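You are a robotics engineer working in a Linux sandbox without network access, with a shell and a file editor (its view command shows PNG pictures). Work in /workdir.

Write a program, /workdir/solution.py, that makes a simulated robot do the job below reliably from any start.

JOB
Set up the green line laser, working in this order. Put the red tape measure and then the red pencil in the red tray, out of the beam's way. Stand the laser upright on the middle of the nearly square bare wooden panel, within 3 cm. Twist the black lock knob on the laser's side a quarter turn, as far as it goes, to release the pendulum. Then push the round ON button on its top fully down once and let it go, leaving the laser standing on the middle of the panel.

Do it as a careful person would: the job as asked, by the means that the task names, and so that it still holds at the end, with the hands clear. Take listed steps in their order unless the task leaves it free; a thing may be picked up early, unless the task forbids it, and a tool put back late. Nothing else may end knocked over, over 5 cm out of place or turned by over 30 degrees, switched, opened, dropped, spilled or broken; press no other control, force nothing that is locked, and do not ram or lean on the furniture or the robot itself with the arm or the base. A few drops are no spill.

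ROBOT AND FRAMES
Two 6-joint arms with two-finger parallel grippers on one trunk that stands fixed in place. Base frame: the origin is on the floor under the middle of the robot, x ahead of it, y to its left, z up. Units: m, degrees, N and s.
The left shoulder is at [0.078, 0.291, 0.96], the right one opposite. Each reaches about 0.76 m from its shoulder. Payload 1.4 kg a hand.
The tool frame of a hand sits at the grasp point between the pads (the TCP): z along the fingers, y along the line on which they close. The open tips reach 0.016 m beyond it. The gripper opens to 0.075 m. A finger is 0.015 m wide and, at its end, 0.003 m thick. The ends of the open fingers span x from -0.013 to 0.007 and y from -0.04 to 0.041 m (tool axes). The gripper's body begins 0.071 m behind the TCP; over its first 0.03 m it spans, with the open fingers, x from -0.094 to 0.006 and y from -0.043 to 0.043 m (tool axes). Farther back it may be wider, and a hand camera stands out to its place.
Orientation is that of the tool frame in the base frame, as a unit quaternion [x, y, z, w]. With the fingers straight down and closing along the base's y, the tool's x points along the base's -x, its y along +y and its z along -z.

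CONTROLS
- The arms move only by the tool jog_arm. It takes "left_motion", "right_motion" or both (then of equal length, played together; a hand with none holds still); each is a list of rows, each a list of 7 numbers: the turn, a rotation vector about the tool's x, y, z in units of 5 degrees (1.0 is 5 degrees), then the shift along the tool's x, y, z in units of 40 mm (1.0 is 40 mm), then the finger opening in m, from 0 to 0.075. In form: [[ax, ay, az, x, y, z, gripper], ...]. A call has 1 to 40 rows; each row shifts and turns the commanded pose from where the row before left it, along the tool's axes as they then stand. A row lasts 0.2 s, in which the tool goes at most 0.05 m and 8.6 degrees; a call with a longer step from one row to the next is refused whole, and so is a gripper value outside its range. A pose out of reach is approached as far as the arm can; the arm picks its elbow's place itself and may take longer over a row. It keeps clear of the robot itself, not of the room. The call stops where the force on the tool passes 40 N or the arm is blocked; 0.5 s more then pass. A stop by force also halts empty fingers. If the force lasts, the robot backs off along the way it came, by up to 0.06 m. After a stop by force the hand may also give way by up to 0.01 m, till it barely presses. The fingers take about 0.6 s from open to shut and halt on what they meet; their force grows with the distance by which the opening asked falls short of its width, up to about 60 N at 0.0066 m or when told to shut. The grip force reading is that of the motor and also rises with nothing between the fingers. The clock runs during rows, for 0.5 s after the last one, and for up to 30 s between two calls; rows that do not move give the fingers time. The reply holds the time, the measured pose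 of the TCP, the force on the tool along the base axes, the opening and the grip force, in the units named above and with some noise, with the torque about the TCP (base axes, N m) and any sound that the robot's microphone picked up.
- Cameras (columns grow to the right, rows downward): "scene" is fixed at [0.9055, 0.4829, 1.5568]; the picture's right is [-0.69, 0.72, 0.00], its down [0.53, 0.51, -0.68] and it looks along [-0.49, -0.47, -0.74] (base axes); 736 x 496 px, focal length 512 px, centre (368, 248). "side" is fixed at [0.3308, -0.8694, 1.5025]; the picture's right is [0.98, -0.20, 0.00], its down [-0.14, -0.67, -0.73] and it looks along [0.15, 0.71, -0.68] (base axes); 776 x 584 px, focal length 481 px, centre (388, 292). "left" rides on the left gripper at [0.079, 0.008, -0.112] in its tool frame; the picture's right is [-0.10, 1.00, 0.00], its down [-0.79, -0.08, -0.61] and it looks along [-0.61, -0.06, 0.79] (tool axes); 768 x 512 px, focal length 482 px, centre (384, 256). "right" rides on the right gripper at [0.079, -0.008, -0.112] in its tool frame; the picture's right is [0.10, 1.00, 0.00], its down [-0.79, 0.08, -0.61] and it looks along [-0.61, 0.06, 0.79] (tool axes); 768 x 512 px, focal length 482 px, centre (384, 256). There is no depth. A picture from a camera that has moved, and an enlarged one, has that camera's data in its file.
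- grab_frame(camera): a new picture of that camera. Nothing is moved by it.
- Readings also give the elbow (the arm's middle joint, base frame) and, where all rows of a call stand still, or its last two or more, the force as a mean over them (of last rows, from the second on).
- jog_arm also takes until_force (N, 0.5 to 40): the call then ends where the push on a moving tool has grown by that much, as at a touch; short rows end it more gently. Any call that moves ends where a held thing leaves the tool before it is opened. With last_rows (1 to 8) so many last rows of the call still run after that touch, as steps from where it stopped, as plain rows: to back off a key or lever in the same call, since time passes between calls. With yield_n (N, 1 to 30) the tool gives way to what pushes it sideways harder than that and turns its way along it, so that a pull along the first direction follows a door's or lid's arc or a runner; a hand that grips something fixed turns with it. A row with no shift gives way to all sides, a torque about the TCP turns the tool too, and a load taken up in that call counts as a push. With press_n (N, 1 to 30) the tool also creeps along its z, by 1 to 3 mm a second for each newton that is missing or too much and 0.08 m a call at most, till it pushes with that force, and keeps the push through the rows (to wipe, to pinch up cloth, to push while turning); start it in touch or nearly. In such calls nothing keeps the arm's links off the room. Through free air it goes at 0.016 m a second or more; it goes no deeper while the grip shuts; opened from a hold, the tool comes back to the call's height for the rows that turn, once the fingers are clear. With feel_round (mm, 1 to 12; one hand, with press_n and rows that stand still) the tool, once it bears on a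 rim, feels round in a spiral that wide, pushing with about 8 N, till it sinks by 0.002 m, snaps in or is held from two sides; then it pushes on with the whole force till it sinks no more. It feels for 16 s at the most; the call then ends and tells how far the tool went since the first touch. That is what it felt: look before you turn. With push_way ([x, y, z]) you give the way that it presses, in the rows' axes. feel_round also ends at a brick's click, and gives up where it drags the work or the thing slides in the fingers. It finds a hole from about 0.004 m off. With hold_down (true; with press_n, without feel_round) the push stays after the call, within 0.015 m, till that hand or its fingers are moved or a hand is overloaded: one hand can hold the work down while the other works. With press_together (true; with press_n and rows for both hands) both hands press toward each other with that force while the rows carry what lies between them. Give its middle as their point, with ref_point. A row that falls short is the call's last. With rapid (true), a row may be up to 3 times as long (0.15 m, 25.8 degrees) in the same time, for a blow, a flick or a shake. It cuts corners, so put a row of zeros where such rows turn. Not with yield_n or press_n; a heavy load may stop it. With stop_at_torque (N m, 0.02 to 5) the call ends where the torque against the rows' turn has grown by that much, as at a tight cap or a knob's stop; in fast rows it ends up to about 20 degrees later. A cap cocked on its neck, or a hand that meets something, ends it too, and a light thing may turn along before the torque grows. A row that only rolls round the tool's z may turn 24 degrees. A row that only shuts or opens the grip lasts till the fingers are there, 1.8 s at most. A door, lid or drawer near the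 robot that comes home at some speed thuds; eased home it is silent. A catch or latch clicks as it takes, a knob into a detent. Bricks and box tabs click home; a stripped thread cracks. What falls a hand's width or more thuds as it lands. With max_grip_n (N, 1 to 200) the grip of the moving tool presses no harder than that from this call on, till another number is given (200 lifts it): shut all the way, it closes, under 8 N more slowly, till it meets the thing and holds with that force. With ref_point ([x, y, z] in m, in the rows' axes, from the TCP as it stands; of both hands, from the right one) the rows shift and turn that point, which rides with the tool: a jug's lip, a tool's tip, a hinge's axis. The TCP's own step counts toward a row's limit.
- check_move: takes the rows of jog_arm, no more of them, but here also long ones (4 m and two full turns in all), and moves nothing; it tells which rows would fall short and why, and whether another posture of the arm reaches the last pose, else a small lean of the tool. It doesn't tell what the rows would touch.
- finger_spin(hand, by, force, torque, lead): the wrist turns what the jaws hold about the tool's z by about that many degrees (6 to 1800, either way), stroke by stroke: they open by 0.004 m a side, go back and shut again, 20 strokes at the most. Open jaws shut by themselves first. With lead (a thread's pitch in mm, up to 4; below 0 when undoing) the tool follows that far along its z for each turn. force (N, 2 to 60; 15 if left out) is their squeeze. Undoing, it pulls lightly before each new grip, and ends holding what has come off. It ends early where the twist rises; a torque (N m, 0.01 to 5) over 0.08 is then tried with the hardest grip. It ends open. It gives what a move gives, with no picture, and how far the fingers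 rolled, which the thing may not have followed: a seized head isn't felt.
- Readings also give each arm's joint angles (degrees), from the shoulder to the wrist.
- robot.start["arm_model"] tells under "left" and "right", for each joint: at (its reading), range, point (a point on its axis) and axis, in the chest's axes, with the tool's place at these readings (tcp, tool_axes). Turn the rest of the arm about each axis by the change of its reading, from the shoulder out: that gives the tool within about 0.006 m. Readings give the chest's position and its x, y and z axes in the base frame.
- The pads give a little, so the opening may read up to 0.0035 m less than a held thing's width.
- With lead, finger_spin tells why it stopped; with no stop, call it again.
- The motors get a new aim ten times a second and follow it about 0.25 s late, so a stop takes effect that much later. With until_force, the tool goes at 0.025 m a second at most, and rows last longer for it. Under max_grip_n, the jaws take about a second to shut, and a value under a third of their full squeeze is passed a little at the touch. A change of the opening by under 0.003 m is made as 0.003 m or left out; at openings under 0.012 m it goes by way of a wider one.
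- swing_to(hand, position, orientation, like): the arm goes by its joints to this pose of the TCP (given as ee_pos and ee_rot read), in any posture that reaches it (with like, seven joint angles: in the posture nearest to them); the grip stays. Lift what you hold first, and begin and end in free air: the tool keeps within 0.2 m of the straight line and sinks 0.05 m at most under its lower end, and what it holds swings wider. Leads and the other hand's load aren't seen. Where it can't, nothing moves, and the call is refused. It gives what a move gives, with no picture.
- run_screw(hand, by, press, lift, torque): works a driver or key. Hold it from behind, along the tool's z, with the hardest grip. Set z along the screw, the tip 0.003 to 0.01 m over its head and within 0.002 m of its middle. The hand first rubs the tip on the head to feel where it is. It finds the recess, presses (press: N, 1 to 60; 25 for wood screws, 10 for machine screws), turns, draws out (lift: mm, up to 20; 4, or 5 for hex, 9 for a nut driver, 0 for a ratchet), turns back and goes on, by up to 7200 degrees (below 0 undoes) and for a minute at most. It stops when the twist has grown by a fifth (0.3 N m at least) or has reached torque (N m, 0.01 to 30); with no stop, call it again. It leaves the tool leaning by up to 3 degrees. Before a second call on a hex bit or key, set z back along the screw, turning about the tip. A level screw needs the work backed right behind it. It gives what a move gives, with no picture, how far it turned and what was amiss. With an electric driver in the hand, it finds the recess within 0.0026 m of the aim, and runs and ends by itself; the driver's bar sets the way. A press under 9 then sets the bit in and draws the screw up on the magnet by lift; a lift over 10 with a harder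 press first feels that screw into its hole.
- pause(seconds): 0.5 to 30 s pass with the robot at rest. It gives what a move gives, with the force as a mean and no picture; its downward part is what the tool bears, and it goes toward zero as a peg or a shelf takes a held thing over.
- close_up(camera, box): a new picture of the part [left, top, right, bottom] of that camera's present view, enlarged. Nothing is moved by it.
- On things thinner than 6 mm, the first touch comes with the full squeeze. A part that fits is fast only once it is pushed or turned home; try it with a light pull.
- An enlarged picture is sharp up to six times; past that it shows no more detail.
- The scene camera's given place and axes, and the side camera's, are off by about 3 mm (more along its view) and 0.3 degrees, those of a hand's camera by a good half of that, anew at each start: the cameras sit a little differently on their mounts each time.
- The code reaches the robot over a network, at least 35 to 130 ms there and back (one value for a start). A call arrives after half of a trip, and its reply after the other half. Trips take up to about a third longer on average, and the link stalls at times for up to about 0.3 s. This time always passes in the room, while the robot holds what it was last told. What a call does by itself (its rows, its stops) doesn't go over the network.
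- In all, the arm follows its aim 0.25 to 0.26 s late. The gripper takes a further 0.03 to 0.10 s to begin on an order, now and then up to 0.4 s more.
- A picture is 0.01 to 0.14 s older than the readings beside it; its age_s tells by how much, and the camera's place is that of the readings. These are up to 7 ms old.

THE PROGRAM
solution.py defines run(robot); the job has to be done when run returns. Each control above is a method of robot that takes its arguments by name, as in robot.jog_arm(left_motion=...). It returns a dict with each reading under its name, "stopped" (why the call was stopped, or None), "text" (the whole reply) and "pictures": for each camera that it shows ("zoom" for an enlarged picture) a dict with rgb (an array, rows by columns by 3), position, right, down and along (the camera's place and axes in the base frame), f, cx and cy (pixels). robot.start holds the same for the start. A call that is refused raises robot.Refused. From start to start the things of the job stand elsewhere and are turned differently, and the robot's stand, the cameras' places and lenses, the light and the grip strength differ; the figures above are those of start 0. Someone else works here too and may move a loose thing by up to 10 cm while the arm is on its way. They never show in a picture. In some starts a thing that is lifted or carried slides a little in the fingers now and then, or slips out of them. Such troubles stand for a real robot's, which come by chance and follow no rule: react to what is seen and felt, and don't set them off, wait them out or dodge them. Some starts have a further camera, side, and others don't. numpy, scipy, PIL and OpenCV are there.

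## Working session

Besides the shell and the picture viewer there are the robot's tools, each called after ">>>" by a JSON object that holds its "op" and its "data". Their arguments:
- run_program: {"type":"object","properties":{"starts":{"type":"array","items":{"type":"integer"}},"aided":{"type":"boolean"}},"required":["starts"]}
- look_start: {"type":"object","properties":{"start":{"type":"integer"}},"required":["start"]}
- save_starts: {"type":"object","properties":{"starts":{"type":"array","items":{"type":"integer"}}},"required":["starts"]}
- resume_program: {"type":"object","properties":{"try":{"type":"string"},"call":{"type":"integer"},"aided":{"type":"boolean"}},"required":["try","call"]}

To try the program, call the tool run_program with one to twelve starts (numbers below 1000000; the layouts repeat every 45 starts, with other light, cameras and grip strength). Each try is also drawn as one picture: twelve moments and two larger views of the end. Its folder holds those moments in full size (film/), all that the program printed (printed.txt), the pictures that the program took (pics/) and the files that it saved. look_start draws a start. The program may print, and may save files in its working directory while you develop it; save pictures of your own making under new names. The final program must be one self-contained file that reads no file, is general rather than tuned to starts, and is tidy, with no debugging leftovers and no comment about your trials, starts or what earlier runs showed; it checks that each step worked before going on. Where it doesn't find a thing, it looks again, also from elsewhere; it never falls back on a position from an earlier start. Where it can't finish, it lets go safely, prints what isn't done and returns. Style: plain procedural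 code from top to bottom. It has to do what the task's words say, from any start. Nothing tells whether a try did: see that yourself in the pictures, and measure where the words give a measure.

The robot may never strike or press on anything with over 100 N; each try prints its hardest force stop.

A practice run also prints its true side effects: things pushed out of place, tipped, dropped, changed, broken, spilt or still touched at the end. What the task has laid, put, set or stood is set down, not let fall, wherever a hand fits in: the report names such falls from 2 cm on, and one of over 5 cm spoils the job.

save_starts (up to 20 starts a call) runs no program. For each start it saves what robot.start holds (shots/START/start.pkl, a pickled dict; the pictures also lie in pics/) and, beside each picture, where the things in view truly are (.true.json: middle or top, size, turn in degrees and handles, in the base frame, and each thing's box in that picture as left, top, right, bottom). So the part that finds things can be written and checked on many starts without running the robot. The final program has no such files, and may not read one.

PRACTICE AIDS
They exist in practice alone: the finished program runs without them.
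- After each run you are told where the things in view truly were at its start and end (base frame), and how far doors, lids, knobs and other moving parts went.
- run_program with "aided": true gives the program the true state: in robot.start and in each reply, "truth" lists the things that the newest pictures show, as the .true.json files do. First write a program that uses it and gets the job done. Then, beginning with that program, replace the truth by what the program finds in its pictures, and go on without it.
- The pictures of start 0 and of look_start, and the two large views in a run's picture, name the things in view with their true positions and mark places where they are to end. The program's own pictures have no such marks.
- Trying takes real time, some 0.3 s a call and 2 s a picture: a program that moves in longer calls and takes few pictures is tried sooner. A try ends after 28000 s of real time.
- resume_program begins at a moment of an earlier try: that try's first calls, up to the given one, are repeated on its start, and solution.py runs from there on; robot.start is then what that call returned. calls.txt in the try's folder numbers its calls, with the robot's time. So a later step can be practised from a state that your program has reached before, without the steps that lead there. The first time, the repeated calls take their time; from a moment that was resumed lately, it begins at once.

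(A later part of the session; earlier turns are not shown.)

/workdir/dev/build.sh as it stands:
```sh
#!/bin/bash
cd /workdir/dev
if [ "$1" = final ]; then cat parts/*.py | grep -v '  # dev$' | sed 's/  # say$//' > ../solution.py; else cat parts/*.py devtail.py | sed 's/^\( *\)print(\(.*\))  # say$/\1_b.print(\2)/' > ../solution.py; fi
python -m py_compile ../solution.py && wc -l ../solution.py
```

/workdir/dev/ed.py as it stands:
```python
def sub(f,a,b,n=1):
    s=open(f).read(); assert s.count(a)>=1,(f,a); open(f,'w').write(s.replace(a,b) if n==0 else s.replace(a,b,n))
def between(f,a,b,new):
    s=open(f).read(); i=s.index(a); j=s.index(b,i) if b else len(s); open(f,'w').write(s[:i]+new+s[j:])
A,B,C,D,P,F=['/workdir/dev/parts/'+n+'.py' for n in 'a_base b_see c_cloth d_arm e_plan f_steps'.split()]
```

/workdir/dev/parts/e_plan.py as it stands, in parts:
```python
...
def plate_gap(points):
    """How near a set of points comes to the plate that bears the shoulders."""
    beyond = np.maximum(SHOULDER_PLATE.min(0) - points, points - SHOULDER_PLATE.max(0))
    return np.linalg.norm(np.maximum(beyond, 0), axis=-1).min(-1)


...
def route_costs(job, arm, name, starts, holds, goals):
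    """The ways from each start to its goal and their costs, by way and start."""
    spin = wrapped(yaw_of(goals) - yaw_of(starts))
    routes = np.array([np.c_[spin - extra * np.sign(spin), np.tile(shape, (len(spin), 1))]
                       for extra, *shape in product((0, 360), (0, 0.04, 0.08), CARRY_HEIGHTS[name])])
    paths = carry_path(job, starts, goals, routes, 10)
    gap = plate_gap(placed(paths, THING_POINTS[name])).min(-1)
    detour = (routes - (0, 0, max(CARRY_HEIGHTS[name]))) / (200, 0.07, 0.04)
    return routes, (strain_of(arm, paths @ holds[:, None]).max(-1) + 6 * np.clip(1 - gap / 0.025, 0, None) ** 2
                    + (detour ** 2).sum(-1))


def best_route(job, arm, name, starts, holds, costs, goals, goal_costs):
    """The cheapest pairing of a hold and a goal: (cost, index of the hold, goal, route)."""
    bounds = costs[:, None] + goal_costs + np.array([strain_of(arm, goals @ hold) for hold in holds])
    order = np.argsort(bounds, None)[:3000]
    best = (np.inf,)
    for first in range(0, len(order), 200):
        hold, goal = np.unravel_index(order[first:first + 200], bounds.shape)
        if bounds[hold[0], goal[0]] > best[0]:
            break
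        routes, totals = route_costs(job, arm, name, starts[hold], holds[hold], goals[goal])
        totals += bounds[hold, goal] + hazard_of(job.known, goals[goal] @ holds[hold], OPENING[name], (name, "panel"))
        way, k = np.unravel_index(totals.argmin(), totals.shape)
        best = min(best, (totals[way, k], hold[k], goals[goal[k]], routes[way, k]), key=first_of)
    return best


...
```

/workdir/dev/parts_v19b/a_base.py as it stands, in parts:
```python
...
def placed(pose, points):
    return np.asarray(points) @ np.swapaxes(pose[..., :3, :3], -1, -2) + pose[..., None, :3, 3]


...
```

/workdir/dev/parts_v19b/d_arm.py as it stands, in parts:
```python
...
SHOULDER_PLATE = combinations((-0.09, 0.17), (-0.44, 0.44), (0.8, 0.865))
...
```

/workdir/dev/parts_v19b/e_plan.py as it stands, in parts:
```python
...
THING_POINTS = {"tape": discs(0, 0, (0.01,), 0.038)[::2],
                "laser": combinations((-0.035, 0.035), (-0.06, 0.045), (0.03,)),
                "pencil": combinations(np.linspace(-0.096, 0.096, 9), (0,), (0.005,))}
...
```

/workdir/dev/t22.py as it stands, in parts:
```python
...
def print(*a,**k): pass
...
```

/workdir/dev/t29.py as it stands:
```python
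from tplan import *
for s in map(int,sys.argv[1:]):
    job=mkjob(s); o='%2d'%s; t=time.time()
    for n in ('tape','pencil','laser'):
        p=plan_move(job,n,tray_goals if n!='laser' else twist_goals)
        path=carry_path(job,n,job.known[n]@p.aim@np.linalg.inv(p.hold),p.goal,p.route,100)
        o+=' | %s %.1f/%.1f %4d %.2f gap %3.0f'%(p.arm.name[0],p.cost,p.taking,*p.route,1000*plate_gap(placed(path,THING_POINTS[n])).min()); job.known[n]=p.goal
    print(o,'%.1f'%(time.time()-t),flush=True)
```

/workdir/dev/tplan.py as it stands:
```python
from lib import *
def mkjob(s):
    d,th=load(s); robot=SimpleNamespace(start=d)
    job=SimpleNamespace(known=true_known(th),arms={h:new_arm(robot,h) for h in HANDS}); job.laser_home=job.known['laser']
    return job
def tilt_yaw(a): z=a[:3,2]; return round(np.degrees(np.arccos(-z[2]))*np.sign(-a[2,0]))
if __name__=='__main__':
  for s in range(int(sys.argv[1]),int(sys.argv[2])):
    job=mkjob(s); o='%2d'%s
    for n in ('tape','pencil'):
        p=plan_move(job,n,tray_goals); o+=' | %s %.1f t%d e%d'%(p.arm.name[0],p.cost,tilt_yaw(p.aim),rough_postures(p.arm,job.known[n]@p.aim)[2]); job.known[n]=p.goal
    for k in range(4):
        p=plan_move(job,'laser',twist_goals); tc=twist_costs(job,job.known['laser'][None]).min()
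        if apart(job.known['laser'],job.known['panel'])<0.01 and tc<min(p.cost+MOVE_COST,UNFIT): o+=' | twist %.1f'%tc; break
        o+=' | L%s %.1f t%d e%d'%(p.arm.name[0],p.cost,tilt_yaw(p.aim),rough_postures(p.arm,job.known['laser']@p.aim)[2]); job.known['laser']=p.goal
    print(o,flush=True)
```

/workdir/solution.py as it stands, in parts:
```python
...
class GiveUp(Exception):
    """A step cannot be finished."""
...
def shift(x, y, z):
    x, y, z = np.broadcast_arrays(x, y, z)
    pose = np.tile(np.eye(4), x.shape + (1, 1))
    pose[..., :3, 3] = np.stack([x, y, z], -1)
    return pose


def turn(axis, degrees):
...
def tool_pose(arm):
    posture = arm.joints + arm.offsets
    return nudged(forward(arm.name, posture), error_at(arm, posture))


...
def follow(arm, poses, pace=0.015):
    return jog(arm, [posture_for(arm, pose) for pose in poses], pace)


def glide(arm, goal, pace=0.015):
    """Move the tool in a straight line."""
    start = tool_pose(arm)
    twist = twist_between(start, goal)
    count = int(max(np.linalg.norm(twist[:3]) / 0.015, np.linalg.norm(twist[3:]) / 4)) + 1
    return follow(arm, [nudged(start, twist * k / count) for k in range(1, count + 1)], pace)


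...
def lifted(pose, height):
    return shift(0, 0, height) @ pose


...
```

```bash
cd /workdir/dev; export OMP_NUM_THREADS=1; PYTHONPATH=. python - <<'E'
from ed import *
sub(P,'range(0, len(order), 200)','range(0, len(order), 100)')
sub(P,'order[first:first + 200]','order[first:first + 100]')
E
sed -i 's/carry_path(job,n,/carry_path(job,/; s/%4d %.2f gap/%4d %.2f %.3f gap/' t29.py; ./build.sh; (python t29.py $(seq 0 22) > /tmp/a.txt & python t29.py $(seq 23 44) > /tmp/b.txt; wait); cat /tmp/a.txt /tmp/b.txt | cut -d'|' -f1,3 | paste - - ; awk '{print $NF}' /tmp/a.txt /tmp/b.txt | sort -n | tail -3; cat t30.py
```

```text
1607 ../solution.py
 0 | r 1.1/0.3  -46 0.00 0.160 gap 253 	 1 | r 1.2/0.2  -99 0.00 0.160 gap 166 
 2 | r 0.7/0.4    0 0.00 0.160 gap 266 	 3 | r 2.8/0.8  -46 0.00 0.160 gap 287 
 4 | r 3.0/1.0  -90 0.00 0.160 gap 284 	 5 | r 0.7/0.4   22 0.00 0.160 gap 219 
 6 | r 1.0/0.5  -20 0.00 0.160 gap 264 	 7 | r 1.0/0.2  -80 0.00 0.160 gap 198 
 8 | r 2.2/0.4  -52 0.00 0.160 gap 182 	 9 | r 1.4/0.5 -106 0.00 0.160 gap 239 
10 | r 1.7/0.1  -21 0.00 0.160 gap 264 	11 | r 1.2/0.4  -37 0.00 0.160 gap 233 
12 | r 1.0/0.2   69 0.00 0.160 gap 148 	13 | r 1.1/0.4  -49 0.00 0.160 gap 254 
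14 | r 54.9/27.8  -45 0.00 0.160 gap 344 	15 | r 0.7/0.3   60 0.00 0.160 gap 200 
16 | r 1.1/0.4  -35 0.00 0.160 gap 253 	17 | r 1.0/0.3  -79 0.00 0.160 gap 203 
18 | r 0.8/0.5   25 0.00 0.160 gap 157 	19 | r 1.0/0.5  -76 0.00 0.160 gap 261 
20 | r 1.5/0.5   32 0.00 0.160 gap 283 	21 | r 1.0/0.2  -10 0.00 0.160 gap 216 
22 | r 1.4/0.9   37 0.00 0.160 gap 300 	23 | r 0.8/0.4   43 0.00 0.160 gap 247 
24 | r 1.1/0.4  -12 0.00 0.160 gap 189 	25 | r 1.2/0.3  -65 0.00 0.160 gap 297 
26 | r 0.9/0.4   58 0.00 0.160 gap 189 	27 | r 3.6/1.6  -15 0.00 0.160 gap  20 
28 | r 1.1/0.4  -87 0.00 0.160 gap 223 	29 | r 1.8/0.3   26 0.00 0.160 gap 273 
30 | r 0.9/0.3    4 0.00 0.160 gap 172 	31 | r 0.9/0.4    4 0.00 0.160 gap 218 
32 | r 1.1/0.4  -38 0.00 0.160 gap 182 	33 | r 2.5/0.8   -5 0.00 0.160 gap 210 
34 | r 1.2/0.3   64 0.00 0.160 gap 199 	35 | r 1.8/0.3  -27 0.00 0.160 gap 284 
36 | r 8.3/3.0   -3 0.00 0.095 gap 365 	37 | r 6.6/2.8  -13 0.00 0.130 gap 355 
38 | r 0.7/0.4   12 0.00 0.160 gap 256 	39 | r 1.3/0.9    4 0.00 0.160 gap 259 
40 | r 2.0/0.6  -65 0.00 0.160 gap 235 	41 | r 2.9/0.8  -40 0.00 0.160 gap 349 
42 | r 1.5/0.9   26 0.00 0.160 gap 139 	43 | r 0.7/0.4   20 0.00 0.160 gap 192 
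44 | r 0.7/0.4   30 0.00 0.160 gap 227 	
1.9
1.9
7.6
from tplan import *
import resource, tracemalloc
for s in map(int,sys.argv[1:]):
    job=mkjob(s)
    for n in ('tape','pencil','laser'):
        tracemalloc.start(); t=time.time()
        p=plan_move(job,n,tray_goals if n!='laser' else twist_goals)
        print(s,n,'peak MB',tracemalloc.get_traced_memory()[1]>>20,'%.1f s'%(time.time()-t), round(p.cost,2), p.route); tracemalloc.stop()
        job.known[n]=p.goal
print(resource.getrusage(resource.RUSAGE_SELF).ru_maxrss>>10)
```

```bash
cd /workdir/dev; export OMP_NUM_THREADS=1; PYTHONPATH=. python - <<'E'
from ed import *
sub(P,'''    gap = plate_gap(placed(paths, THING_POINTS[name])).min(-1)
''','''    gap = plate_gap(placed(paths, THING_POINTS[name]) * (1, 1, 0) + (0, 0, SHOULDER_PLATE[0, 2])).min(-1)
''')
E
./build.sh; python t29.py 27 9 42 12; python t30.py 27 14 36
```

```text
1607 ../solution.py
27 | r 5.7/2.8  -52 0.08 0.080 gap  15 | r 4.9/1.6  -15 0.08 0.160 gap  45 | r 2.9/0.3 -173 0.00 0.045 gap  77 8.5
 9 | r 0.3/0.2   11 0.00 0.080 gap 207 | r 1.4/0.5 -106 0.00 0.160 gap 239 | l 3.7/0.9 -132 0.00 0.045 gap 303 1.7
42 | r 0.8/0.6   -4 0.00 0.080 gap 267 | r 1.5/0.9   26 0.00 0.160 gap 139 | l 1.4/0.4  -35 0.00 0.045 gap 173 1.6
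12 | r 0.5/0.4  -15 0.00 0.080 gap 230 | r 1.0/0.2   69 0.00 0.160 gap 148 | l 2.7/0.1  -91 0.00 0.045 gap 250 1.6
27 tape peak MB 49 3.6 s 5.72 [-52.     0.08   0.08]
27 pencil peak MB 142 4.8 s 4.94 [-15.     0.08   0.16]
27 laser peak MB 38 0.4 s 2.92 [-173.       0.       0.045]
14 tape peak MB 10 0.7 s 1.03 [-24.     0.     0.08]
14 pencil peak MB 20 1.6 s 54.9 [-45.     0.     0.16]
14 laser peak MB 38 0.3 s 0.38 [-51.      0.      0.045]
36 tape peak MB 10 0.5 s 0.43 [-25.     0.     0.08]
36 pencil peak MB 20 0.9 s 8.34 [-3.     0.     0.095]
36 laser peak MB 38 0.3 s 3.85 [-153.       0.       0.045]
257
```

```bash
cd /workdir/dev; export OMP_NUM_THREADS=1; PYTHONPATH=. python - <<'E'
from ed import *
sub(P,'range(0, len(order), 100)','range(0, len(order), 60)')
sub(P,'order[first:first + 100]','order[first:first + 60]')
E
./build.sh; python t30.py 27; cat devtail.py | head -60
```

```text
1607 ../solution.py
27 tape peak MB 30 3.6 s 5.72 [-52.     0.08   0.08]
27 pencil peak MB 85 4.7 s 4.94 [-15.     0.08   0.16]
27 laser peak MB 38 0.4 s 2.92 [-173.       0.       0.045]
195


# ---- development logging ----
import pickle as _pickle, builtins as _b, traceback as _tb
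np.set_printoptions(suppress=True, linewidth=200, precision=4)
_state = SimpleNamespace(w=None, f=None, n=0, lags=[])
def print(*a):
    if _state.f is None: _state.f = open('dev.txt', 'w')
    _b.print('[%d]' % (len(_state.w.log) - 1), *a, file=_state.f, flush=True)
def debug_view(view, name, pose, extra=()):
    im = np.ascontiguousarray((np.clip(view.rgb, 0, 1) ** 0.8 * 255).astype(np.uint8)[..., ::-1])
    im[~view.clear] = im[~view.clear] // 2 + np.uint8([40, 0, 0])
    for part in (visible_parts(view, name, pose) if name else []) + list(extra):
        cv2.polylines(im, [np.clip(hull_of(view, pose, part), -5000, 5000).round().astype(np.int32)], True, (0, 255, 255), 1)
    _state.n += 1
    cv2.imwrite('v%03d_%02d_%s.jpg' % (len(_state.w.log) - 1, _state.n, name), im)
_refine = refine
def refine(view, name, known, pose, *a):
    m, p = _refine(view, name, known, pose, *a)
    debug_view(view, name, p)
    _pickle.dump(dict(png=cv2.imencode('.png', (view.raw * 255).round().astype(np.uint8))[1], clear=np.packbits(view.clear), pose=view.pose, f=view.f,
                      centre=view.centre, name=name, known=dict(known), prior=pose, args=a, out=(m, p)), open('r%03d_%02d.pkl' % (len(_state.w.log) - 1, _state.n), 'wb'))
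    return m, p
class _Log:
    def __init__(self, robot):
        self._r = robot; self.Refused = robot.Refused; self.start = robot.start; self.log = []
        if round(robot.start['left_ee_pos'][0] * 1e4) % 2: self.start = dict(robot.start, pictures={c: p for c, p in robot.start['pictures'].items() if c != 'side'})
        self._add('start', {}, robot.start)
    def _add(self, name, kw, r):
        rr = {k: v for k, v in r.items() if k != 'pictures'}
        rr['pictures'] = {c: {a: b for a, b in p.items() if a != 'rgb'} for c, p in r.get('pictures', {}).items()}
        self.log.append((name, kw, rr))
    def __getattr__(self, name):
        f = getattr(self._r, name)
        def g(**kw):
            try:
                r = f(**kw)
            except self.Refused as e:
                self.log.append((name, kw, {'refused': str(e), 'pictures': {}})); raise
            self._add(name, kw, r)
            return r
        return g
_run = run
def run(robot):
    _state.w = w = _Log(robot); _state.f = None
    try:
        _run(w)
    except Exception:
        print(_tb.format_exc()); _b.print(_tb.format_exc()[-300:])
    finally:
        _pickle.dump(_state.lags, open('lags.pkl', 'wb'))
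        _pickle.dump(w.log, open('log.pkl', 'wb'))
```

>>> {"op": "run_program", "data": {"starts": [414,430,297,363,364,393]}}

```text
start 414: the program ran to its end; ended at 346 s after 266 calls; force stops 0; side effects: none; picture: runs/037_start414/film.png
truly, at the start (base frame, m): tape measure middle [0.414, -0.284, 0.737], turned 72.0 degrees; coffee pod tray middle [0.468, -0.53, 0.745], turned -82.0 degrees; carpenter's pencil middle [0.535, -0.265, 0.724], turned 54.0 degrees; line laser middle [0.53, 0.275, 0.77], turned 132.0 degrees; bare wood panel middle [0.538, -0.054, 0.729], turned -6.0 degrees; laser pendulum lock middle [0.57, 0.311, 0.778], turned to 0.0 degrees (shut 0.0, open 90.0); line laser power button middle [0.519, 0.265, 0.822], slid to -0.0 (shut 0.0, open 0.004); cordless orbital sander switch middle [0.69, 0.11, 0.786], turned to -0.0 degrees (shut 0.0, open 50.0)
truly, at the end (base frame, m): tape measure middle [0.509, -0.561, 0.741], turned 83.0 degrees; coffee pod tray middle [0.468, -0.53, 0.745], turned -82.0 degrees; carpenter's pencil middle [0.438, -0.541, 0.728], turned -82.0 degrees; line laser middle [0.536, -0.056, 0.788], turned -120.0 degrees; bare wood panel middle [0.538, -0.054, 0.729], turned -6.0 degrees; laser pendulum lock middle [0.489, -0.029, 0.796], turned to 90.0 degrees (shut 0.0, open 90.0); line laser power button middle [0.549, -0.064, 0.84], slid to -0.0 (shut 0.0, open 0.004)
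truly, parts that move: laser pendulum lock turns from 0 (shut) to 90 (open) degrees: 0 at the start, 0 to 90 on the way, 90 at the end; line laser power button slides from 0 (shut) to 4 (open) mm: -0 at the start, -0 to 4 on the way, -0 at the end; cordless orbital sander switch turns from 0 (shut) to 50 (open) degrees: -0 at the start, -0 to -0 on the way, -0 at the end; cordless orbital sander dust fan turns from 0 (shut) to 360 (open) degrees: 0 at the start, 0 to 0 on the way, 0 at the end; drywall screw slides from 0 (shut) to 21 (open) mm: 0 at the start, 0 to 21 on the way, 21 at the end; battery pack test button slides from 0 (shut) to 4 (open) mm: -0 at the start, -0 to -0 on the way, -0 at the end; battery pack release latch turns from 0 (shut) to 14 (open) degrees: -0 at the start, -0 to -0 on the way, -0 at the end; cordless drill driver trigger slides from 0 (shut) to 8 (open) mm: -0 at the start, -0 to -0 on the way, -0 at the end

start 430: the program ran to its end; ended at 325 s after 235 calls; force stops 0; side effects: none; picture: runs/037_start430/film.png
truly, at the start (base frame, m): tape measure middle [0.599, -0.162, 0.737], turned -12.0 degrees; coffee pod tray middle [0.558, -0.387, 0.745], turned -20.0 degrees; carpenter's pencil middle [0.568, -0.09, 0.724], turned 180.0 degrees; line laser middle [0.487, 0.293, 0.77], turned 109.0 degrees; bare wood panel middle [0.537, 0.054, 0.729], turned 65.0 degrees; laser pendulum lock middle [0.538, 0.311, 0.778], turned to 0.0 degrees (shut 0.0, open 90.0); line laser power button middle [0.473, 0.288, 0.822], slid to -0.0 (shut 0.0, open 0.004)
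truly, at the end (base frame, m): tape measure middle [0.625, -0.393, 0.741], turned -5.0 degrees; coffee pod tray middle [0.558, -0.387, 0.745], turned -20.0 degrees; carpenter's pencil middle [0.531, -0.427, 0.728], turned 159.0 degrees; line laser middle [0.536, 0.053, 0.788], turned -60.0 degrees; bare wood panel middle [0.537, 0.054, 0.729], turned 65.0 degrees; laser pendulum lock middle [0.489, 0.026, 0.796], turned to 90.0 degrees (shut 0.0, open 90.0); line laser power button middle [0.549, 0.061, 0.84], slid to -0.0 (shut 0.0, open 0.004)
truly, parts that move: laser pendulum lock turns from 0 (shut) to 90 (open) degrees: 0 at the start, 0 to 90 on the way, 90 at the end; line laser power button slides from 0 (shut) to 4 (open) mm: -0 at the start, -0 to 4 on the way, -0 at the end; cordless orbital sander switch turns from 0 (shut) to 50 (open) degrees: -0 at the start, -0 to -0 on the way, -0 at the end; drywall screw slides from 0 (shut) to 21 (open) mm: 0 at the start, 0 to 21 on the way, 0 at the end; cordless orbital sander dust fan turns from 0 (shut) to 360 (open) degrees: 0 at the start, 0 to 0 on the way, 0 at the end; battery pack test button slides from 0 (shut) to 4 (open) mm: -0 at the start, -0 to -0 on the way, -0 at the end; battery pack release latch turns from 0 (shut) to 14 (open) degrees: -0 at the start, -0 to -0 on the way, -0 at the end; cordless drill driver trigger slides from 0 (shut) to 8 (open) mm: -0 at the start, -0 to -0 on the way, -0 at the end

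start 297: the program ran to its end; ended at 275 s after 195 calls; force stops 0; side effects: none; picture: runs/037_start297/film.png
truly, at the start (base frame, m): tape measure middle [0.184, -0.464, 0.737], turned 78.0 degrees; coffee pod tray middle [0.03, -0.629, 0.745], turned 146.0 degrees; carpenter's pencil middle [0.245, -0.422, 0.724], turned 131.0 degrees; line laser middle [0.427, -0.12, 0.77], turned -22.0 degrees; bare wood panel middle [0.292, -0.303, 0.729], turned 45.0 degrees; laser pendulum lock middle [0.407, -0.171, 0.778], turned to 0.0 degrees (shut 0.0, open 90.0); line laser power button middle [0.433, -0.106, 0.822], slid to -0.0 (shut 0.0, open 0.004); drywall screw middle [0.435, -0.52, 0.78], slid to 0.0 (shut 0.0, open 0.021); drywall screw middle [0.378, -0.576, 0.78], slid to 0.0 (shut 0.0, open 0.021); drywall screw middle [0.322, -0.633, 0.78], slid to 0.0 (shut 0.0, open 0.021); plasterboard screw sample middle [0.41, -0.608, 0.748], turned -135.0 degrees; cordless orbital sander switch middle [0.566, -0.34, 0.786], turned to -0.0 degrees (shut 0.0, open 50.0); battery pack release latch middle [0.229, -0.693, 0.75], turned to -0.0 degrees (shut 0.0, open 14.0); battery pack middle [0.196, -0.733, 0.75], turned -135.0 degrees; battery pack test button middle [0.632, -0.448, 0.816], slid to -0.0 (shut 0.0, open 0.004); cordless orbital sander middle [0.623, -0.397, 0.779], turned -135.0 degrees
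truly, at the end (base frame, m): tape measure middle [0.082, -0.619, 0.741], turned 42.0 degrees; coffee pod tray middle [0.031, -0.628, 0.745], turned 146.0 degrees; carpenter's pencil middle [0.03, -0.648, 0.728], turned 116.0 degrees; line laser middle [0.293, -0.304, 0.788], turned 165.0 degrees; bare wood panel middle [0.292, -0.303, 0.729], turned 45.0 degrees; laser pendulum lock middle [0.308, -0.252, 0.796], turned to 90.0 degrees (shut 0.0, open 90.0); line laser power button middle [0.289, -0.319, 0.84], slid to -0.0 (shut 0.0, open 0.004); drywall screw middle [0.435, -0.52, 0.78], slid to 0.0 (shut 0.0, open 0.021); drywall screw middle [0.378, -0.576, 0.78], slid to 0.0 (shut 0.0, open 0.021); drywall screw middle [0.322, -0.633, 0.78], slid to 0.0 (shut 0.0, open 0.021); plasterboard screw sample middle [0.41, -0.608, 0.748], turned -135.0 degrees; cordless orbital sander switch middle [0.566, -0.34, 0.786], turned to -0.0 degrees (shut 0.0, open 50.0); drywall screw middle [0.499, -0.583, 0.759], slid to 0.021 (shut 0.0, open 0.021); battery pack release latch middle [0.229, -0.693, 0.75], turned to -0.0 degrees (shut 0.0, open 14.0); drywall screw middle [0.385, -0.697, 0.759], slid to 0.021 (shut 0.0, open 0.021); battery pack test button middle [0.632, -0.448, 0.816], slid to -0.0 (shut 0.0, open 0.004)
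truly, parts that move: laser pendulum lock turns from 0 (shut) to 90 (open) degrees: 0 at the start, 0 to 90 on the way, 90 at the end; line laser power button slides from 0 (shut) to 4 (open) mm: -0 at the start, -0 to 4 on the way, -0 at the end; drywall screw slides from 0 (shut) to 21 (open) mm: 0 at the start, 0 to 21 on the way, 21 at the end; cordless orbital sander switch turns from 0 (shut) to 50 (open) degrees: -0 at the start, -0 to -0 on the way, -0 at the end; battery pack release latch turns from 0 (shut) to 14 (open) degrees: -0 at the start, -0 to -0 on the way, -0 at the end; battery pack test button slides from 0 (shut) to 4 (open) mm: -0 at the start, -0 to -0 on the way, -0 at the end; cordless drill driver trigger slides from 0 (shut) to 8 (open) mm: -0 at the start, -0 to -0 on the way, -0 at the end; cordless orbital sander dust fan turns from 0 (shut) to 360 (open) degrees: 0 at the start, 0 to 0 on the way, 0 at the end

start 363: the program ran to its end; ended at 316 s after 259 calls; force stops 0; side effects: none; picture: runs/037_start363/film.png
truly, at the start (base frame, m): tape measure middle [0.444, -0.167, 0.737], turned 66.0 degrees; coffee pod tray middle [0.524, -0.485, 0.745], turned -106.0 degrees; carpenter's pencil middle [0.579, -0.18, 0.724], turned -90.0 degrees; line laser middle [0.456, 0.372, 0.77], turned 62.0 degrees; bare wood panel middle [0.533, 0.075, 0.729], turned -10.0 degrees; laser pendulum lock middle [0.504, 0.346, 0.778], turned to 0.0 degrees (shut 0.0, open 90.0); line laser power button middle [0.443, 0.379, 0.822], slid to -0.0 (shut 0.0, open 0.004)
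truly, at the end (base frame, m): tape measure middle [0.567, -0.451, 0.741], turned 89.0 degrees; coffee pod tray middle [0.522, -0.484, 0.745], turned -107.0 degrees; carpenter's pencil middle [0.477, -0.477, 0.728], turned -122.0 degrees; line laser middle [0.531, 0.075, 0.788], turned -74.0 degrees; bare wood panel middle [0.534, 0.076, 0.729], turned -10.0 degrees; laser pendulum lock middle [0.479, 0.06, 0.796], turned to 90.0 degrees (shut 0.0, open 90.0); line laser power button middle [0.546, 0.079, 0.84], slid to -0.0 (shut 0.0, open 0.004)
truly, parts that move: laser pendulum lock turns from 0 (shut) to 90 (open) degrees: 0 at the start, 0 to 90 on the way, 90 at the end; line laser power button slides from 0 (shut) to 4 (open) mm: -0 at the start, -0 to 4 on the way, -0 at the end; cordless orbital sander switch turns from 0 (shut) to 50 (open) degrees: -0 at the start, -0 to -0 on the way, -0 at the end; cordless orbital sander dust fan turns from 0 (shut) to 360 (open) degrees: 0 at the start, 0 to 0 on the way, 0 at the end; drywall screw slides from 0 (shut) to 21 (open) mm: 0 at the start, 0 to 21 on the way, 21 at the end; battery pack test button slides from 0 (shut) to 4 (open) mm: -0 at the start, -0 to -0 on the way, -0 at the end; battery pack release latch turns from 0 (shut) to 14 (open) degrees: -0 at the start, -0 to -0 on the way, -0 at the end; cordless drill driver trigger slides from 0 (shut) to 8 (open) mm: -0 at the start, -0 to -0 on the way, -0 at the end

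start 364: the program ran to its end; ended at 261 s after 204 calls; force stops 0; side effects: none; picture: runs/037_start364/film.png
truly, at the start (base frame, m): tape measure middle [0.463, -0.24, 0.737], turned 118.0 degrees; coffee pod tray middle [0.494, -0.504, 0.745], turned 125.0 degrees; carpenter's pencil middle [0.608, -0.237, 0.724], turned -114.0 degrees; line laser middle [0.613, 0.19, 0.77], turned -125.0 degrees; bare wood panel middle [0.467, 0.009, 0.729], turned 7.0 degrees; laser pendulum lock middle [0.569, 0.221, 0.778], turned to 0.0 degrees (shut 0.0, open 90.0); line laser power button middle [0.625, 0.181, 0.822], slid to -0.0 (shut 0.0, open 0.004); cordless orbital sander switch middle [0.69, 0.11, 0.786], turned to -0.0 degrees (shut 0.0, open 50.0)
truly, at the end (base frame, m): tape measure middle [0.545, -0.515, 0.741], turned 110.0 degrees; coffee pod tray middle [0.494, -0.504, 0.745], turned 125.0 degrees; carpenter's pencil middle [0.464, -0.518, 0.728], turned 125.0 degrees; line laser middle [0.466, 0.012, 0.788], turned -129.0 degrees; bare wood panel middle [0.467, 0.009, 0.729], turned 7.0 degrees; laser pendulum lock middle [0.424, 0.046, 0.796], turned to 90.0 degrees (shut 0.0, open 90.0); line laser power button middle [0.478, 0.003, 0.84], slid to -0.0 (shut 0.0, open 0.004)
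truly, parts that move: laser pendulum lock turns from 0 (shut) to 90 (open) degrees: 0 at the start, 0 to 90 on the way, 90 at the end; line laser power button slides from 0 (shut) to 4 (open) mm: -0 at the start, -0 to 4 on the way, -0 at the end; cordless orbital sander switch turns from 0 (shut) to 50 (open) degrees: -0 at the start, -0 to -0 on the way, -0 at the end; cordless orbital sander dust fan turns from 0 (shut) to 360 (open) degrees: 0 at the start, 0 to 0 on the way, 0 at the end; battery pack test button slides from 0 (shut) to 4 (open) mm: -0 at the start, -0 to -0 on the way, -0 at the end; battery pack release latch turns from 0 (shut) to 14 (open) degrees: -0 at the start, -0 to -0 on the way, -0 at the end; drywall screw slides from 0 (shut) to 21 (open) mm: 0 at the start, 0 to 21 on the way, 0 at the end; cordless drill driver trigger slides from 0 (shut) to 8 (open) mm: -0 at the start, -0 to -0 on the way, -0 at the end

start 393: the program ran to its end; ended at 268 s after 214 calls; force stops 0; side effects: none; picture: runs/037_start393/film.png
truly, at the start (base frame, m): tape measure middle [0.436, -0.123, 0.737], turned -111.0 degrees; coffee pod tray middle [0.468, -0.437, 0.745], turned 123.0 degrees; carpenter's pencil middle [0.55, -0.136, 0.724], turned -67.0 degrees; line laser middle [0.391, 0.268, 0.77], turned 98.0 degrees; bare wood panel middle [0.46, 0.065, 0.729], turned -92.0 degrees; laser pendulum lock middle [0.445, 0.275, 0.778], turned to 0.0 degrees (shut 0.0, open 90.0); line laser power button middle [0.376, 0.266, 0.822], slid to -0.0 (shut 0.0, open 0.004); cordless orbital sander switch middle [0.64, 0.21, 0.786], turned to -0.0 degrees (shut 0.0, open 50.0); cordless orbital sander dust fan middle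 [0.69, 0.21, 0.742], turned to 0.0 degrees (shut 0.0, open 360.0); battery pack test button middle [0.634, -0.36, 0.738], slid to -0.0 (shut 0.0, open 0.004); cordless orbital sander middle [0.721, 0.21, 0.779], turned -90.0 degrees
truly, at the end (base frame, m): tape measure middle [0.518, -0.453, 0.741], turned -80.0 degrees; coffee pod tray middle [0.467, -0.438, 0.745], turned 123.0 degrees; carpenter's pencil middle [0.437, -0.469, 0.728], turned -57.0 degrees; line laser middle [0.464, 0.066, 0.788], turned -39.0 degrees; bare wood panel middle [0.46, 0.065, 0.729], turned -92.0 degrees; laser pendulum lock middle [0.43, 0.023, 0.796], turned to 90.0 degrees (shut 0.0, open 90.0); line laser power button middle [0.473, 0.077, 0.84], slid to -0.0 (shut 0.0, open 0.004)
truly, parts that move: laser pendulum lock turns from 0 (shut) to 90 (open) degrees: 0 at the start, 0 to 90 on the way, 90 at the end; line laser power button slides from 0 (shut) to 4 (open) mm: -0 at the start, -0 to 4 on the way, -0 at the end; cordless orbital sander switch turns from 0 (shut) to 50 (open) degrees: -0 at the start, -0 to -0 on the way, -0 at the end; cordless orbital sander dust fan turns from 0 (shut) to 360 (open) degrees: 0 at the start, 0 to 0 on the way, 0 at the end; battery pack test button slides from 0 (shut) to 4 (open) mm: -0 at the start, -0 to -0 on the way, -0 at the end; drywall screw slides from 0 (shut) to 21 (open) mm: 0 at the start, 0 to 21 on the way, 0 at the end; battery pack release latch turns from 0 (shut) to 14 (open) degrees: -0 at the start, -0 to -0 on the way, -0 at the end; cordless drill driver trigger slides from 0 (shut) to 8 (open) mm: -0 at the start, -0 to -0 on the way, -0 at the end
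```

```bash
cd /workdir/dev; export OMP_NUM_THREADS=1; python an.py 37 2>&1 | cut -c1-260; for s in 414 430; do echo == $s; grep -E "plan|width|carried|down|relaxed|HEARD|STOP|hold|shove" ../runs/037_start$s/dev.txt | cut -c1-150 | head -42; done
```

```text
== 037_start297
   [43] confirm tape f3414 0.44 [ -0.2 0.7 0. -50.3] [ 0.1788 -0.4639] 0.7199 27.1
   [91] down [-1. 0.1 8.8 -0.1 0.6 -0.4] [-0.3, 4.1, 9.2] 0.0109
   [97] miss [ 0.5 2.1 -7. 0.9 -0.5 -0.1] 67
   [154] miss [ 3.3 4.2 -1.9 0.3 -0.2 0.4] 43
   tar6.1/3.1 per5.5/1.4 r0.84 c227 lar3.9/0.3 c4 twl1.6 -45 46 c5 prr0.0 pT/-3.9 p1/-4.3 c5
== 037_start363
   [95] miss [ 1.2 5.6 -1.1 0.4 0. 0.1] 69
   [160] confirm panel f2187 0.41 [ 0.5 1.1 -0. -0. ] [0.546 0.0848] 0.7206 80.4
   [183] BLOCKED [16.6 10.3 3.4]
   [191] hold 0.91 [ 1.7 1.2 -5.7 1. -1.8 -0.3] 0.0699
   [230] miss [-6. -1.9 3.9 0.4 0.1 0.5] 26
   side tar0.4/0.3 per3.0/0.7 r1.00 c306 lal3.3/0.3 c5 lar1.4/1.1 c3 twr0.1 -45 45 c2 prl1.1 pT/-2.9 p1/-3.2 c2
== 037_start364
   [48] confirm tape f482 1.0 [-20.8 -48.1 0. 0.4] [ 0.4448 -0.2849] 0.7198 -62.7
   [50] failure noted
   [75] miss [ 1.3 6.9 -3. 0.7 -0. 0.2] 46
   [181] confirm laser f482 0.58 [ 0.5 -0.1 -0.6 -1.4] [0.4687 0.0153] 0.7374 -128.8
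   tar0.5/0.3 tar0.9/0.6 per2.5/0.7 r1.00 c234 lal1.0/0.3 c3 twl0.6 -45 46 c4 prr0.6 pT/-3.4 p1/-3.7 c5
== 037_start393
   [16] confirm laser f564 0.82 [-0.3 12.3 -0.1 -0.4] [0.3911 0.2724] 0.7198 97.8
   [53] confirm tape f482 0.0 [-0. 0. 0. 0.] [ 0.4372 -0.1146] 0.72 68.1
   [55] failure noted
   [57] confirm tape f2826 0.0 [0. 0. 0. 0.] [ 0.4372 -0.1146] 0.72 68.1
   [114] miss [-0.2 5.1 -0.4 1. -0.2 0.3] 121
   [120] confirm laser f2800 0.84 [-0.1 12.3 0.3 -0.2] [0.3913 0.2724] 0.7201 98.0
   [156] hold 0.48 [-1. -1.1 0.4 -0.7 0.6 -0.4] 0.0698
   [162] confirm panel f1522 0.4 [ -1. -19.8 -0. 0.1] [0.4693 0.0598] 0.7211 -2.3
   side tar0.6/0.3 tar0.8/0.5 per2.8/0.9 r0.97 c214 lal1.4/0.1 c2 twr0.7 -45 46 c5 prl0.2 pT/-3.5 p1/-4.0 c5
== 037_start414
   [14] confirm laser f626 0.84 [10. 8.1 -0.8 -0.5] [0.5348 0.2765] 0.7201 131.7
   [14] confirm tape f626 1.0 [ 7.5 10.1 0. 0. ] [ 0.4177 -0.2838] 0.7206 71.6
   [77] confirm pencil f482 0.0 [0. 0. 0. 0.] [ 0.5281 -0.2761] 0.72 54.3
   [77] confirm pencil f482 0.0 [0. 0. 0. 0.] [ 0.4756 -0.3492] 0.72 54.3
   [77] confirm pencil f482 0.0 [0. 0. 0. 0.] [ 0.4989 -0.3167] 0.72 54.3
   [77] confirm pencil f482 0.0 [0. 0. 0. 0.] [ 0.5574 -0.2355] 0.72 54.3
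   [77] confirm pencil f482 0.0 [0. 0. 0. 0.] [ 0.5807 -0.2031] 0.72 54.3
   [79] failure noted
   [81] confirm pencil f2878 0.0 [ 0. -0. 0. 0.] [ 0.5281 -0.2761] 0.72 54.3
   [210] hold 0.94 [ 1.6 -0.9 -5.7 -1.1 -1.5 -0.5] 0.0698
   [231] miss [-3.7 4.4 1.2 0.5 -0.3 0.2] 19
   side tar0.3/0.2 per1.2/0.5 per1.2/0.5 r1.00 c328 lal3.7/0.9 c6 lar1.2/0.8 c2 twl0.0 -45 45 c3 prr1.2 pT/-3.1 p1/-3.5 c3
== 037_start430
   [171] BLOCKED [17.2 6.5 1.8]
   [184] BLOCKED [17.6 -3. -3.3]
   tar0.8/0.2 per1.4/0.3 r1.00 c247 lal3.4/0.2 c5 lar1.4/1.1 c3 twr0.1 -45 45 c2 prl1.0 pT/-3.1 p1/-3.4 c2
== 414
[45] plan tape right 0.3 0.2 [11.65  0.    0.08] [ 0.503 -0.573  0.724]
[56] width tape 0.0674 [-1.2 -0.  -0.6]
[62] carried 0.0674 [ 1.7 -1.9  1. ]
[64] down [ 2.3 -1.   4.6 -0.2 -0.4 -0.2] [-4.7, 2.4, 3.6] 0.0674
[65] relaxed [ 1.8 -1.8  4.5 -0.  -0.4 -0.4] [-8.2, 5.1, 3.3]
[71] plan pencil right 1.2 0.5 [-136.09    0.      0.16] [ 0.432 -0.542  0.724]
[84] plan pencil right 1.2 0.5 [-136.23    0.      0.16] [ 0.432 -0.542  0.724]
[97] width pencil 0.0109 [-1.3 -0.  -0.4]
[101] carried 0.0107 [ 0.  -0.1  1. ]
[103] down [ 1.8 -0.8  3.2 -0.5 -0.5 -0.1] [-3.3, 0.9, 7.7] 0.0109
[104] relaxed [ 1.6 -1.7  3.8 -0.5 -0.5 -0.2] [-1.1, 1.0, 3.4]
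[115] plan laser left 3.7 0.9 [-132.19    0.      0.04] [ 0.534 -0.06   0.738]
[126] width laser 0.0698 [-1.6 -1.7  0.3]
[129] hold 0.94 [ 0.6  0.6  0.3  0.9 -0.7 -0.3] 0.0698
[133] hold 0.85 [ 0.3  0.2 -0.1  0.1 -0.1 -0.1] 0.0698
[136] hold 0.91 [ 0.  -0.1  0.3  0.2 -0.2 -0.2] 0.0698
[139] hold 0.94 [-0.3 -0.3 -0.  -0.1  0.2 -0.1] 0.0698
[142] hold 0.93 [-0.1 -0.  -0.2 -0.1  0.2 -0. ] 0.0698
[145] hold 0.89 [ 0.5  0.1 -0.  -0.  -0.3  0.2] 0.0698
[148] hold 0.95 [-0.1  0.1  0.2 -0.1 -0.1  0.1] 0.0698
[151] hold 0.88 [ 0.   0.1 -0.1 -0.   0.   0.2] 0.0698
[154] hold 0.87 [ 0.1 -0.4 -0.  -0.1 -0.1 -0.4] 0.0698
[157] hold 0.84 [-0.  -0.2 -0.1  0.   0.1 -0.2] 0.0698
[160] hold 0.85 [-0.1  0.  -0.1  0.1  0.   0.1] 0.0698
[163] hold 0.85 [ 0.6 -0.1  0.3 -0.4 -0.3  0.3] 0.0698
[166] hold 0.86 [-0.5  0.1 -0.1  0.2  0.1 -0.4] 0.0698
[169] carried 0.0698 [-0.3  2.9 -0.2]
[171] down [ 1.  -2.3  7.1 -0.6 -0.6 -0.2] [-1.2, 1.7, -0.5] 0.0698
[172] relaxed [ 0.6 -1.5  5.4 -1.  -0.3 -0.3] [-6.1, 4.2, 1.1]
[177] plan laser right 1.2 0.8 [-121.26    0.      0.04] [ 0.534 -0.059  0.738]
[190] width laser 0.0698 [0.9 0.3 1.2]
[193] hold 0.96 [-0.3  2.1  2.   1.   0.2  0.8] 0.0698
[198] hold 0.96 [ 0.1  0.   0.1  0.1 -0.1 -0.1] 0.0698
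[202] hold 0.97 [ 0.   0.2  0.2  0.2 -0.2  0.1] 0.0698
[206] hold 0.97 [-0.1 -0.1 -0.2 -0.1  0.2  0. ] 0.0698
[210] hold 0.94 [ 1.6 -0.9 -5.7 -1.1 -1.5 -0.5] 0.0698
[213] carried 0.0698 [5.  6.7 3.9]
[216] down [ 0.3 -0.   2.8 -0.2  0.1 -0.2] [-1.4, -0.8, 1.1] 0.0698
[217] relaxed [-1.5  0.9  1.6 -0.3 -0.3 -0.1] [-1.7, -0.9, 3.0]
[234] width fin 0.0077 [-0.2 -0.3 -0.7]
[259]   HEARD click
== 430
[41] plan tape right 0.8 0.2 [7.88 0.   0.08] [ 0.627 -0.397  0.724]
[55] width tape 0.0672 [-1.4  0.2  0.7]
[61] carried 0.0672 [ 0.9 -0.1 -1.4]
[63] down [ 4.3 -1.7  5.2 -0.6 -1.1  0.1] [-7.1, 1.8, 3.9] 0.0672
[64] relaxed [ 4.4 -1.   5.3 -0.7 -1.1  0.1] [-6.1, 0.4, 1.9]
[70] plan pencil right 1.4 0.3 [-20.1    0.     0.16] [ 0.548 -0.439  0.724]
[87] width pencil 0.0108 [-2.8  1.1 -1. ]
[91] carried 0.0108 [ 3.3  2.1 -1.7]
[94] down [ 2.6 -0.   1.7  0.1 -0.5 -0.4] [-4.7, -0.5, 3.4] 0.0108
[95] relaxed [ 2.9 -0.2  2.7  0.  -0.6 -0.4] [2.1, -0.8, 0.8]
[105] plan laser left 3.4 0.2 [-109.47    0.      0.04] [0.54  0.05  0.738]
[117] width laser 0.0698 [ 0.4 -1.  -0.9]
[120] hold 0.68 [ 1.7 -0.4  0.5 -0.1 -0.3 -0.6] 0.0698
[124] hold 0.9 [-0.6  0.1  0.1 -0.1  0.3  0.6] 0.0698
[127] hold 0.87 [-0.4 -0.1 -0.1 -0.   0.5 -0.1] 0.0698
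[130] hold 0.87 [ 0. -0. -0. -0. -0.  0.] 0.0698
[133] hold 0.81 [ 1.4 -0.8  0.  -0.7 -1.3 -0.3] 0.0698
[136] hold 0.8 [-0.1 -0.1 -0.  -0.1  0.1 -0. ] 0.0698
[139] hold 0.95 [-0.2  1.2  0.2  0.9  0.3  0.3] 0.0698
[142] hold 0.61 [-0.  -0.2 -0.  -0.2  0.1  0.2] 0.0698
[145] hold 0.58 [-0.  -0.1 -0.1  0.1 -0.1 -0.2] 0.0698
[147] carried 0.0698 [-0.6  1.9  0.1]
[149] down [ 1.9 -0.6  5.2 -0.6  0.2  0.2] [2.6, -0.9, 1.2] 0.0698
[150] relaxed [ 1.8  0.2  4.2 -0.5  0.5  0.4] [-7.5, 1.6, 0.3]
[155] plan laser right 1.4 1.1 [-62.15   0.     0.04] [0.54  0.05  0.738]
[166] width laser 0.0698 [-1.5  0.5 -0.7]
[169] hold 0.89 [ 0.   1.9  0.7  0.9 -0.1  1. ] 0.0698
[174] hold 0.9 [ 0.1  0.7  0.6  0.8 -0.3  0.3] 0.0698
[178] hold 0.88 [-0.4 -0.4 -0.3 -0.3  0.5 -0.3] 0.0698
[180] carried 0.0698 [ 7.5  3.4 -1.3]
[186] down [ 2.1  1.2  5.1  0.6 -0.6  0.1] [-1.3, -0.4, -1.4] 0.0698
[187] relaxed [ 1.8  1.2  3.8  0.8 -0.3  0.4] [-1.3, -0.3, 2.3]
[205] width fin 0.0077 [0.2 0.3 0.8]
[228]   HEARD click
```

```bash
cd /workdir/dev; export OMP_NUM_THREADS=1; cat build.sh; cat > hook_droop.py <<'E'

_carry = carry
def carry(job, name, plan):
    if name == "pencil" and not getattr(job, "drooped", 0):
        job.drooped = 1
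        arm = plan.arm
        tool = tool_pose(arm)
        pencil = tool @ np.linalg.inv(plan.hold)
        pivot = pencil @ shift((plan.hold @ shift(0, 0, 0.012))[0, 3], 0, 0.004)
        side = 1 if (plan.hold @ shift(0, 0, 0.012))[0, 3] > 0 else -1
        turned = [pivot @ turn("y", side * a) @ np.linalg.inv(pivot) @ tool for a in np.linspace(0, 35, 10)]
        ok = follow(arm, turned, 0.008)
        glide(arm, lifted(tool_pose(arm), 0.09), 0.008)
        glide(arm, lifted(tool, 0.11), 0.008)
        print('DROOPED', ok, side, arm.width)
        job.robot.grab_frame(camera="scene")
    return _carry(job, name, plan)
_put_down = put_down
def put_down(name, plan):
    if name == "pencil":
        plan.arm.robot.grab_frame(camera="scene")
    r = _put_down(name, plan)
    if name == "pencil":
        plan.arm.robot.grab_frame(camera="scene")
    return r
def stand_laser(*a, **k):
    raise GiveUp("test ends")
E
./build.sh; cat hook_droop.py >> ../solution.py
```

```text
#!/bin/bash
cd /workdir/dev
if [ "$1" = final ]; then cat parts/*.py | grep -v '  # dev$' | sed 's/  # say$//' > ../solution.py; else cat parts/*.py devtail.py | sed 's/^\( *\)print(\(.*\))  # say$/\1_b.print(\2)/' > ../solution.py; fi
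python -m py_compile ../solution.py && wc -l ../solution.py
1607 ../solution.py
```

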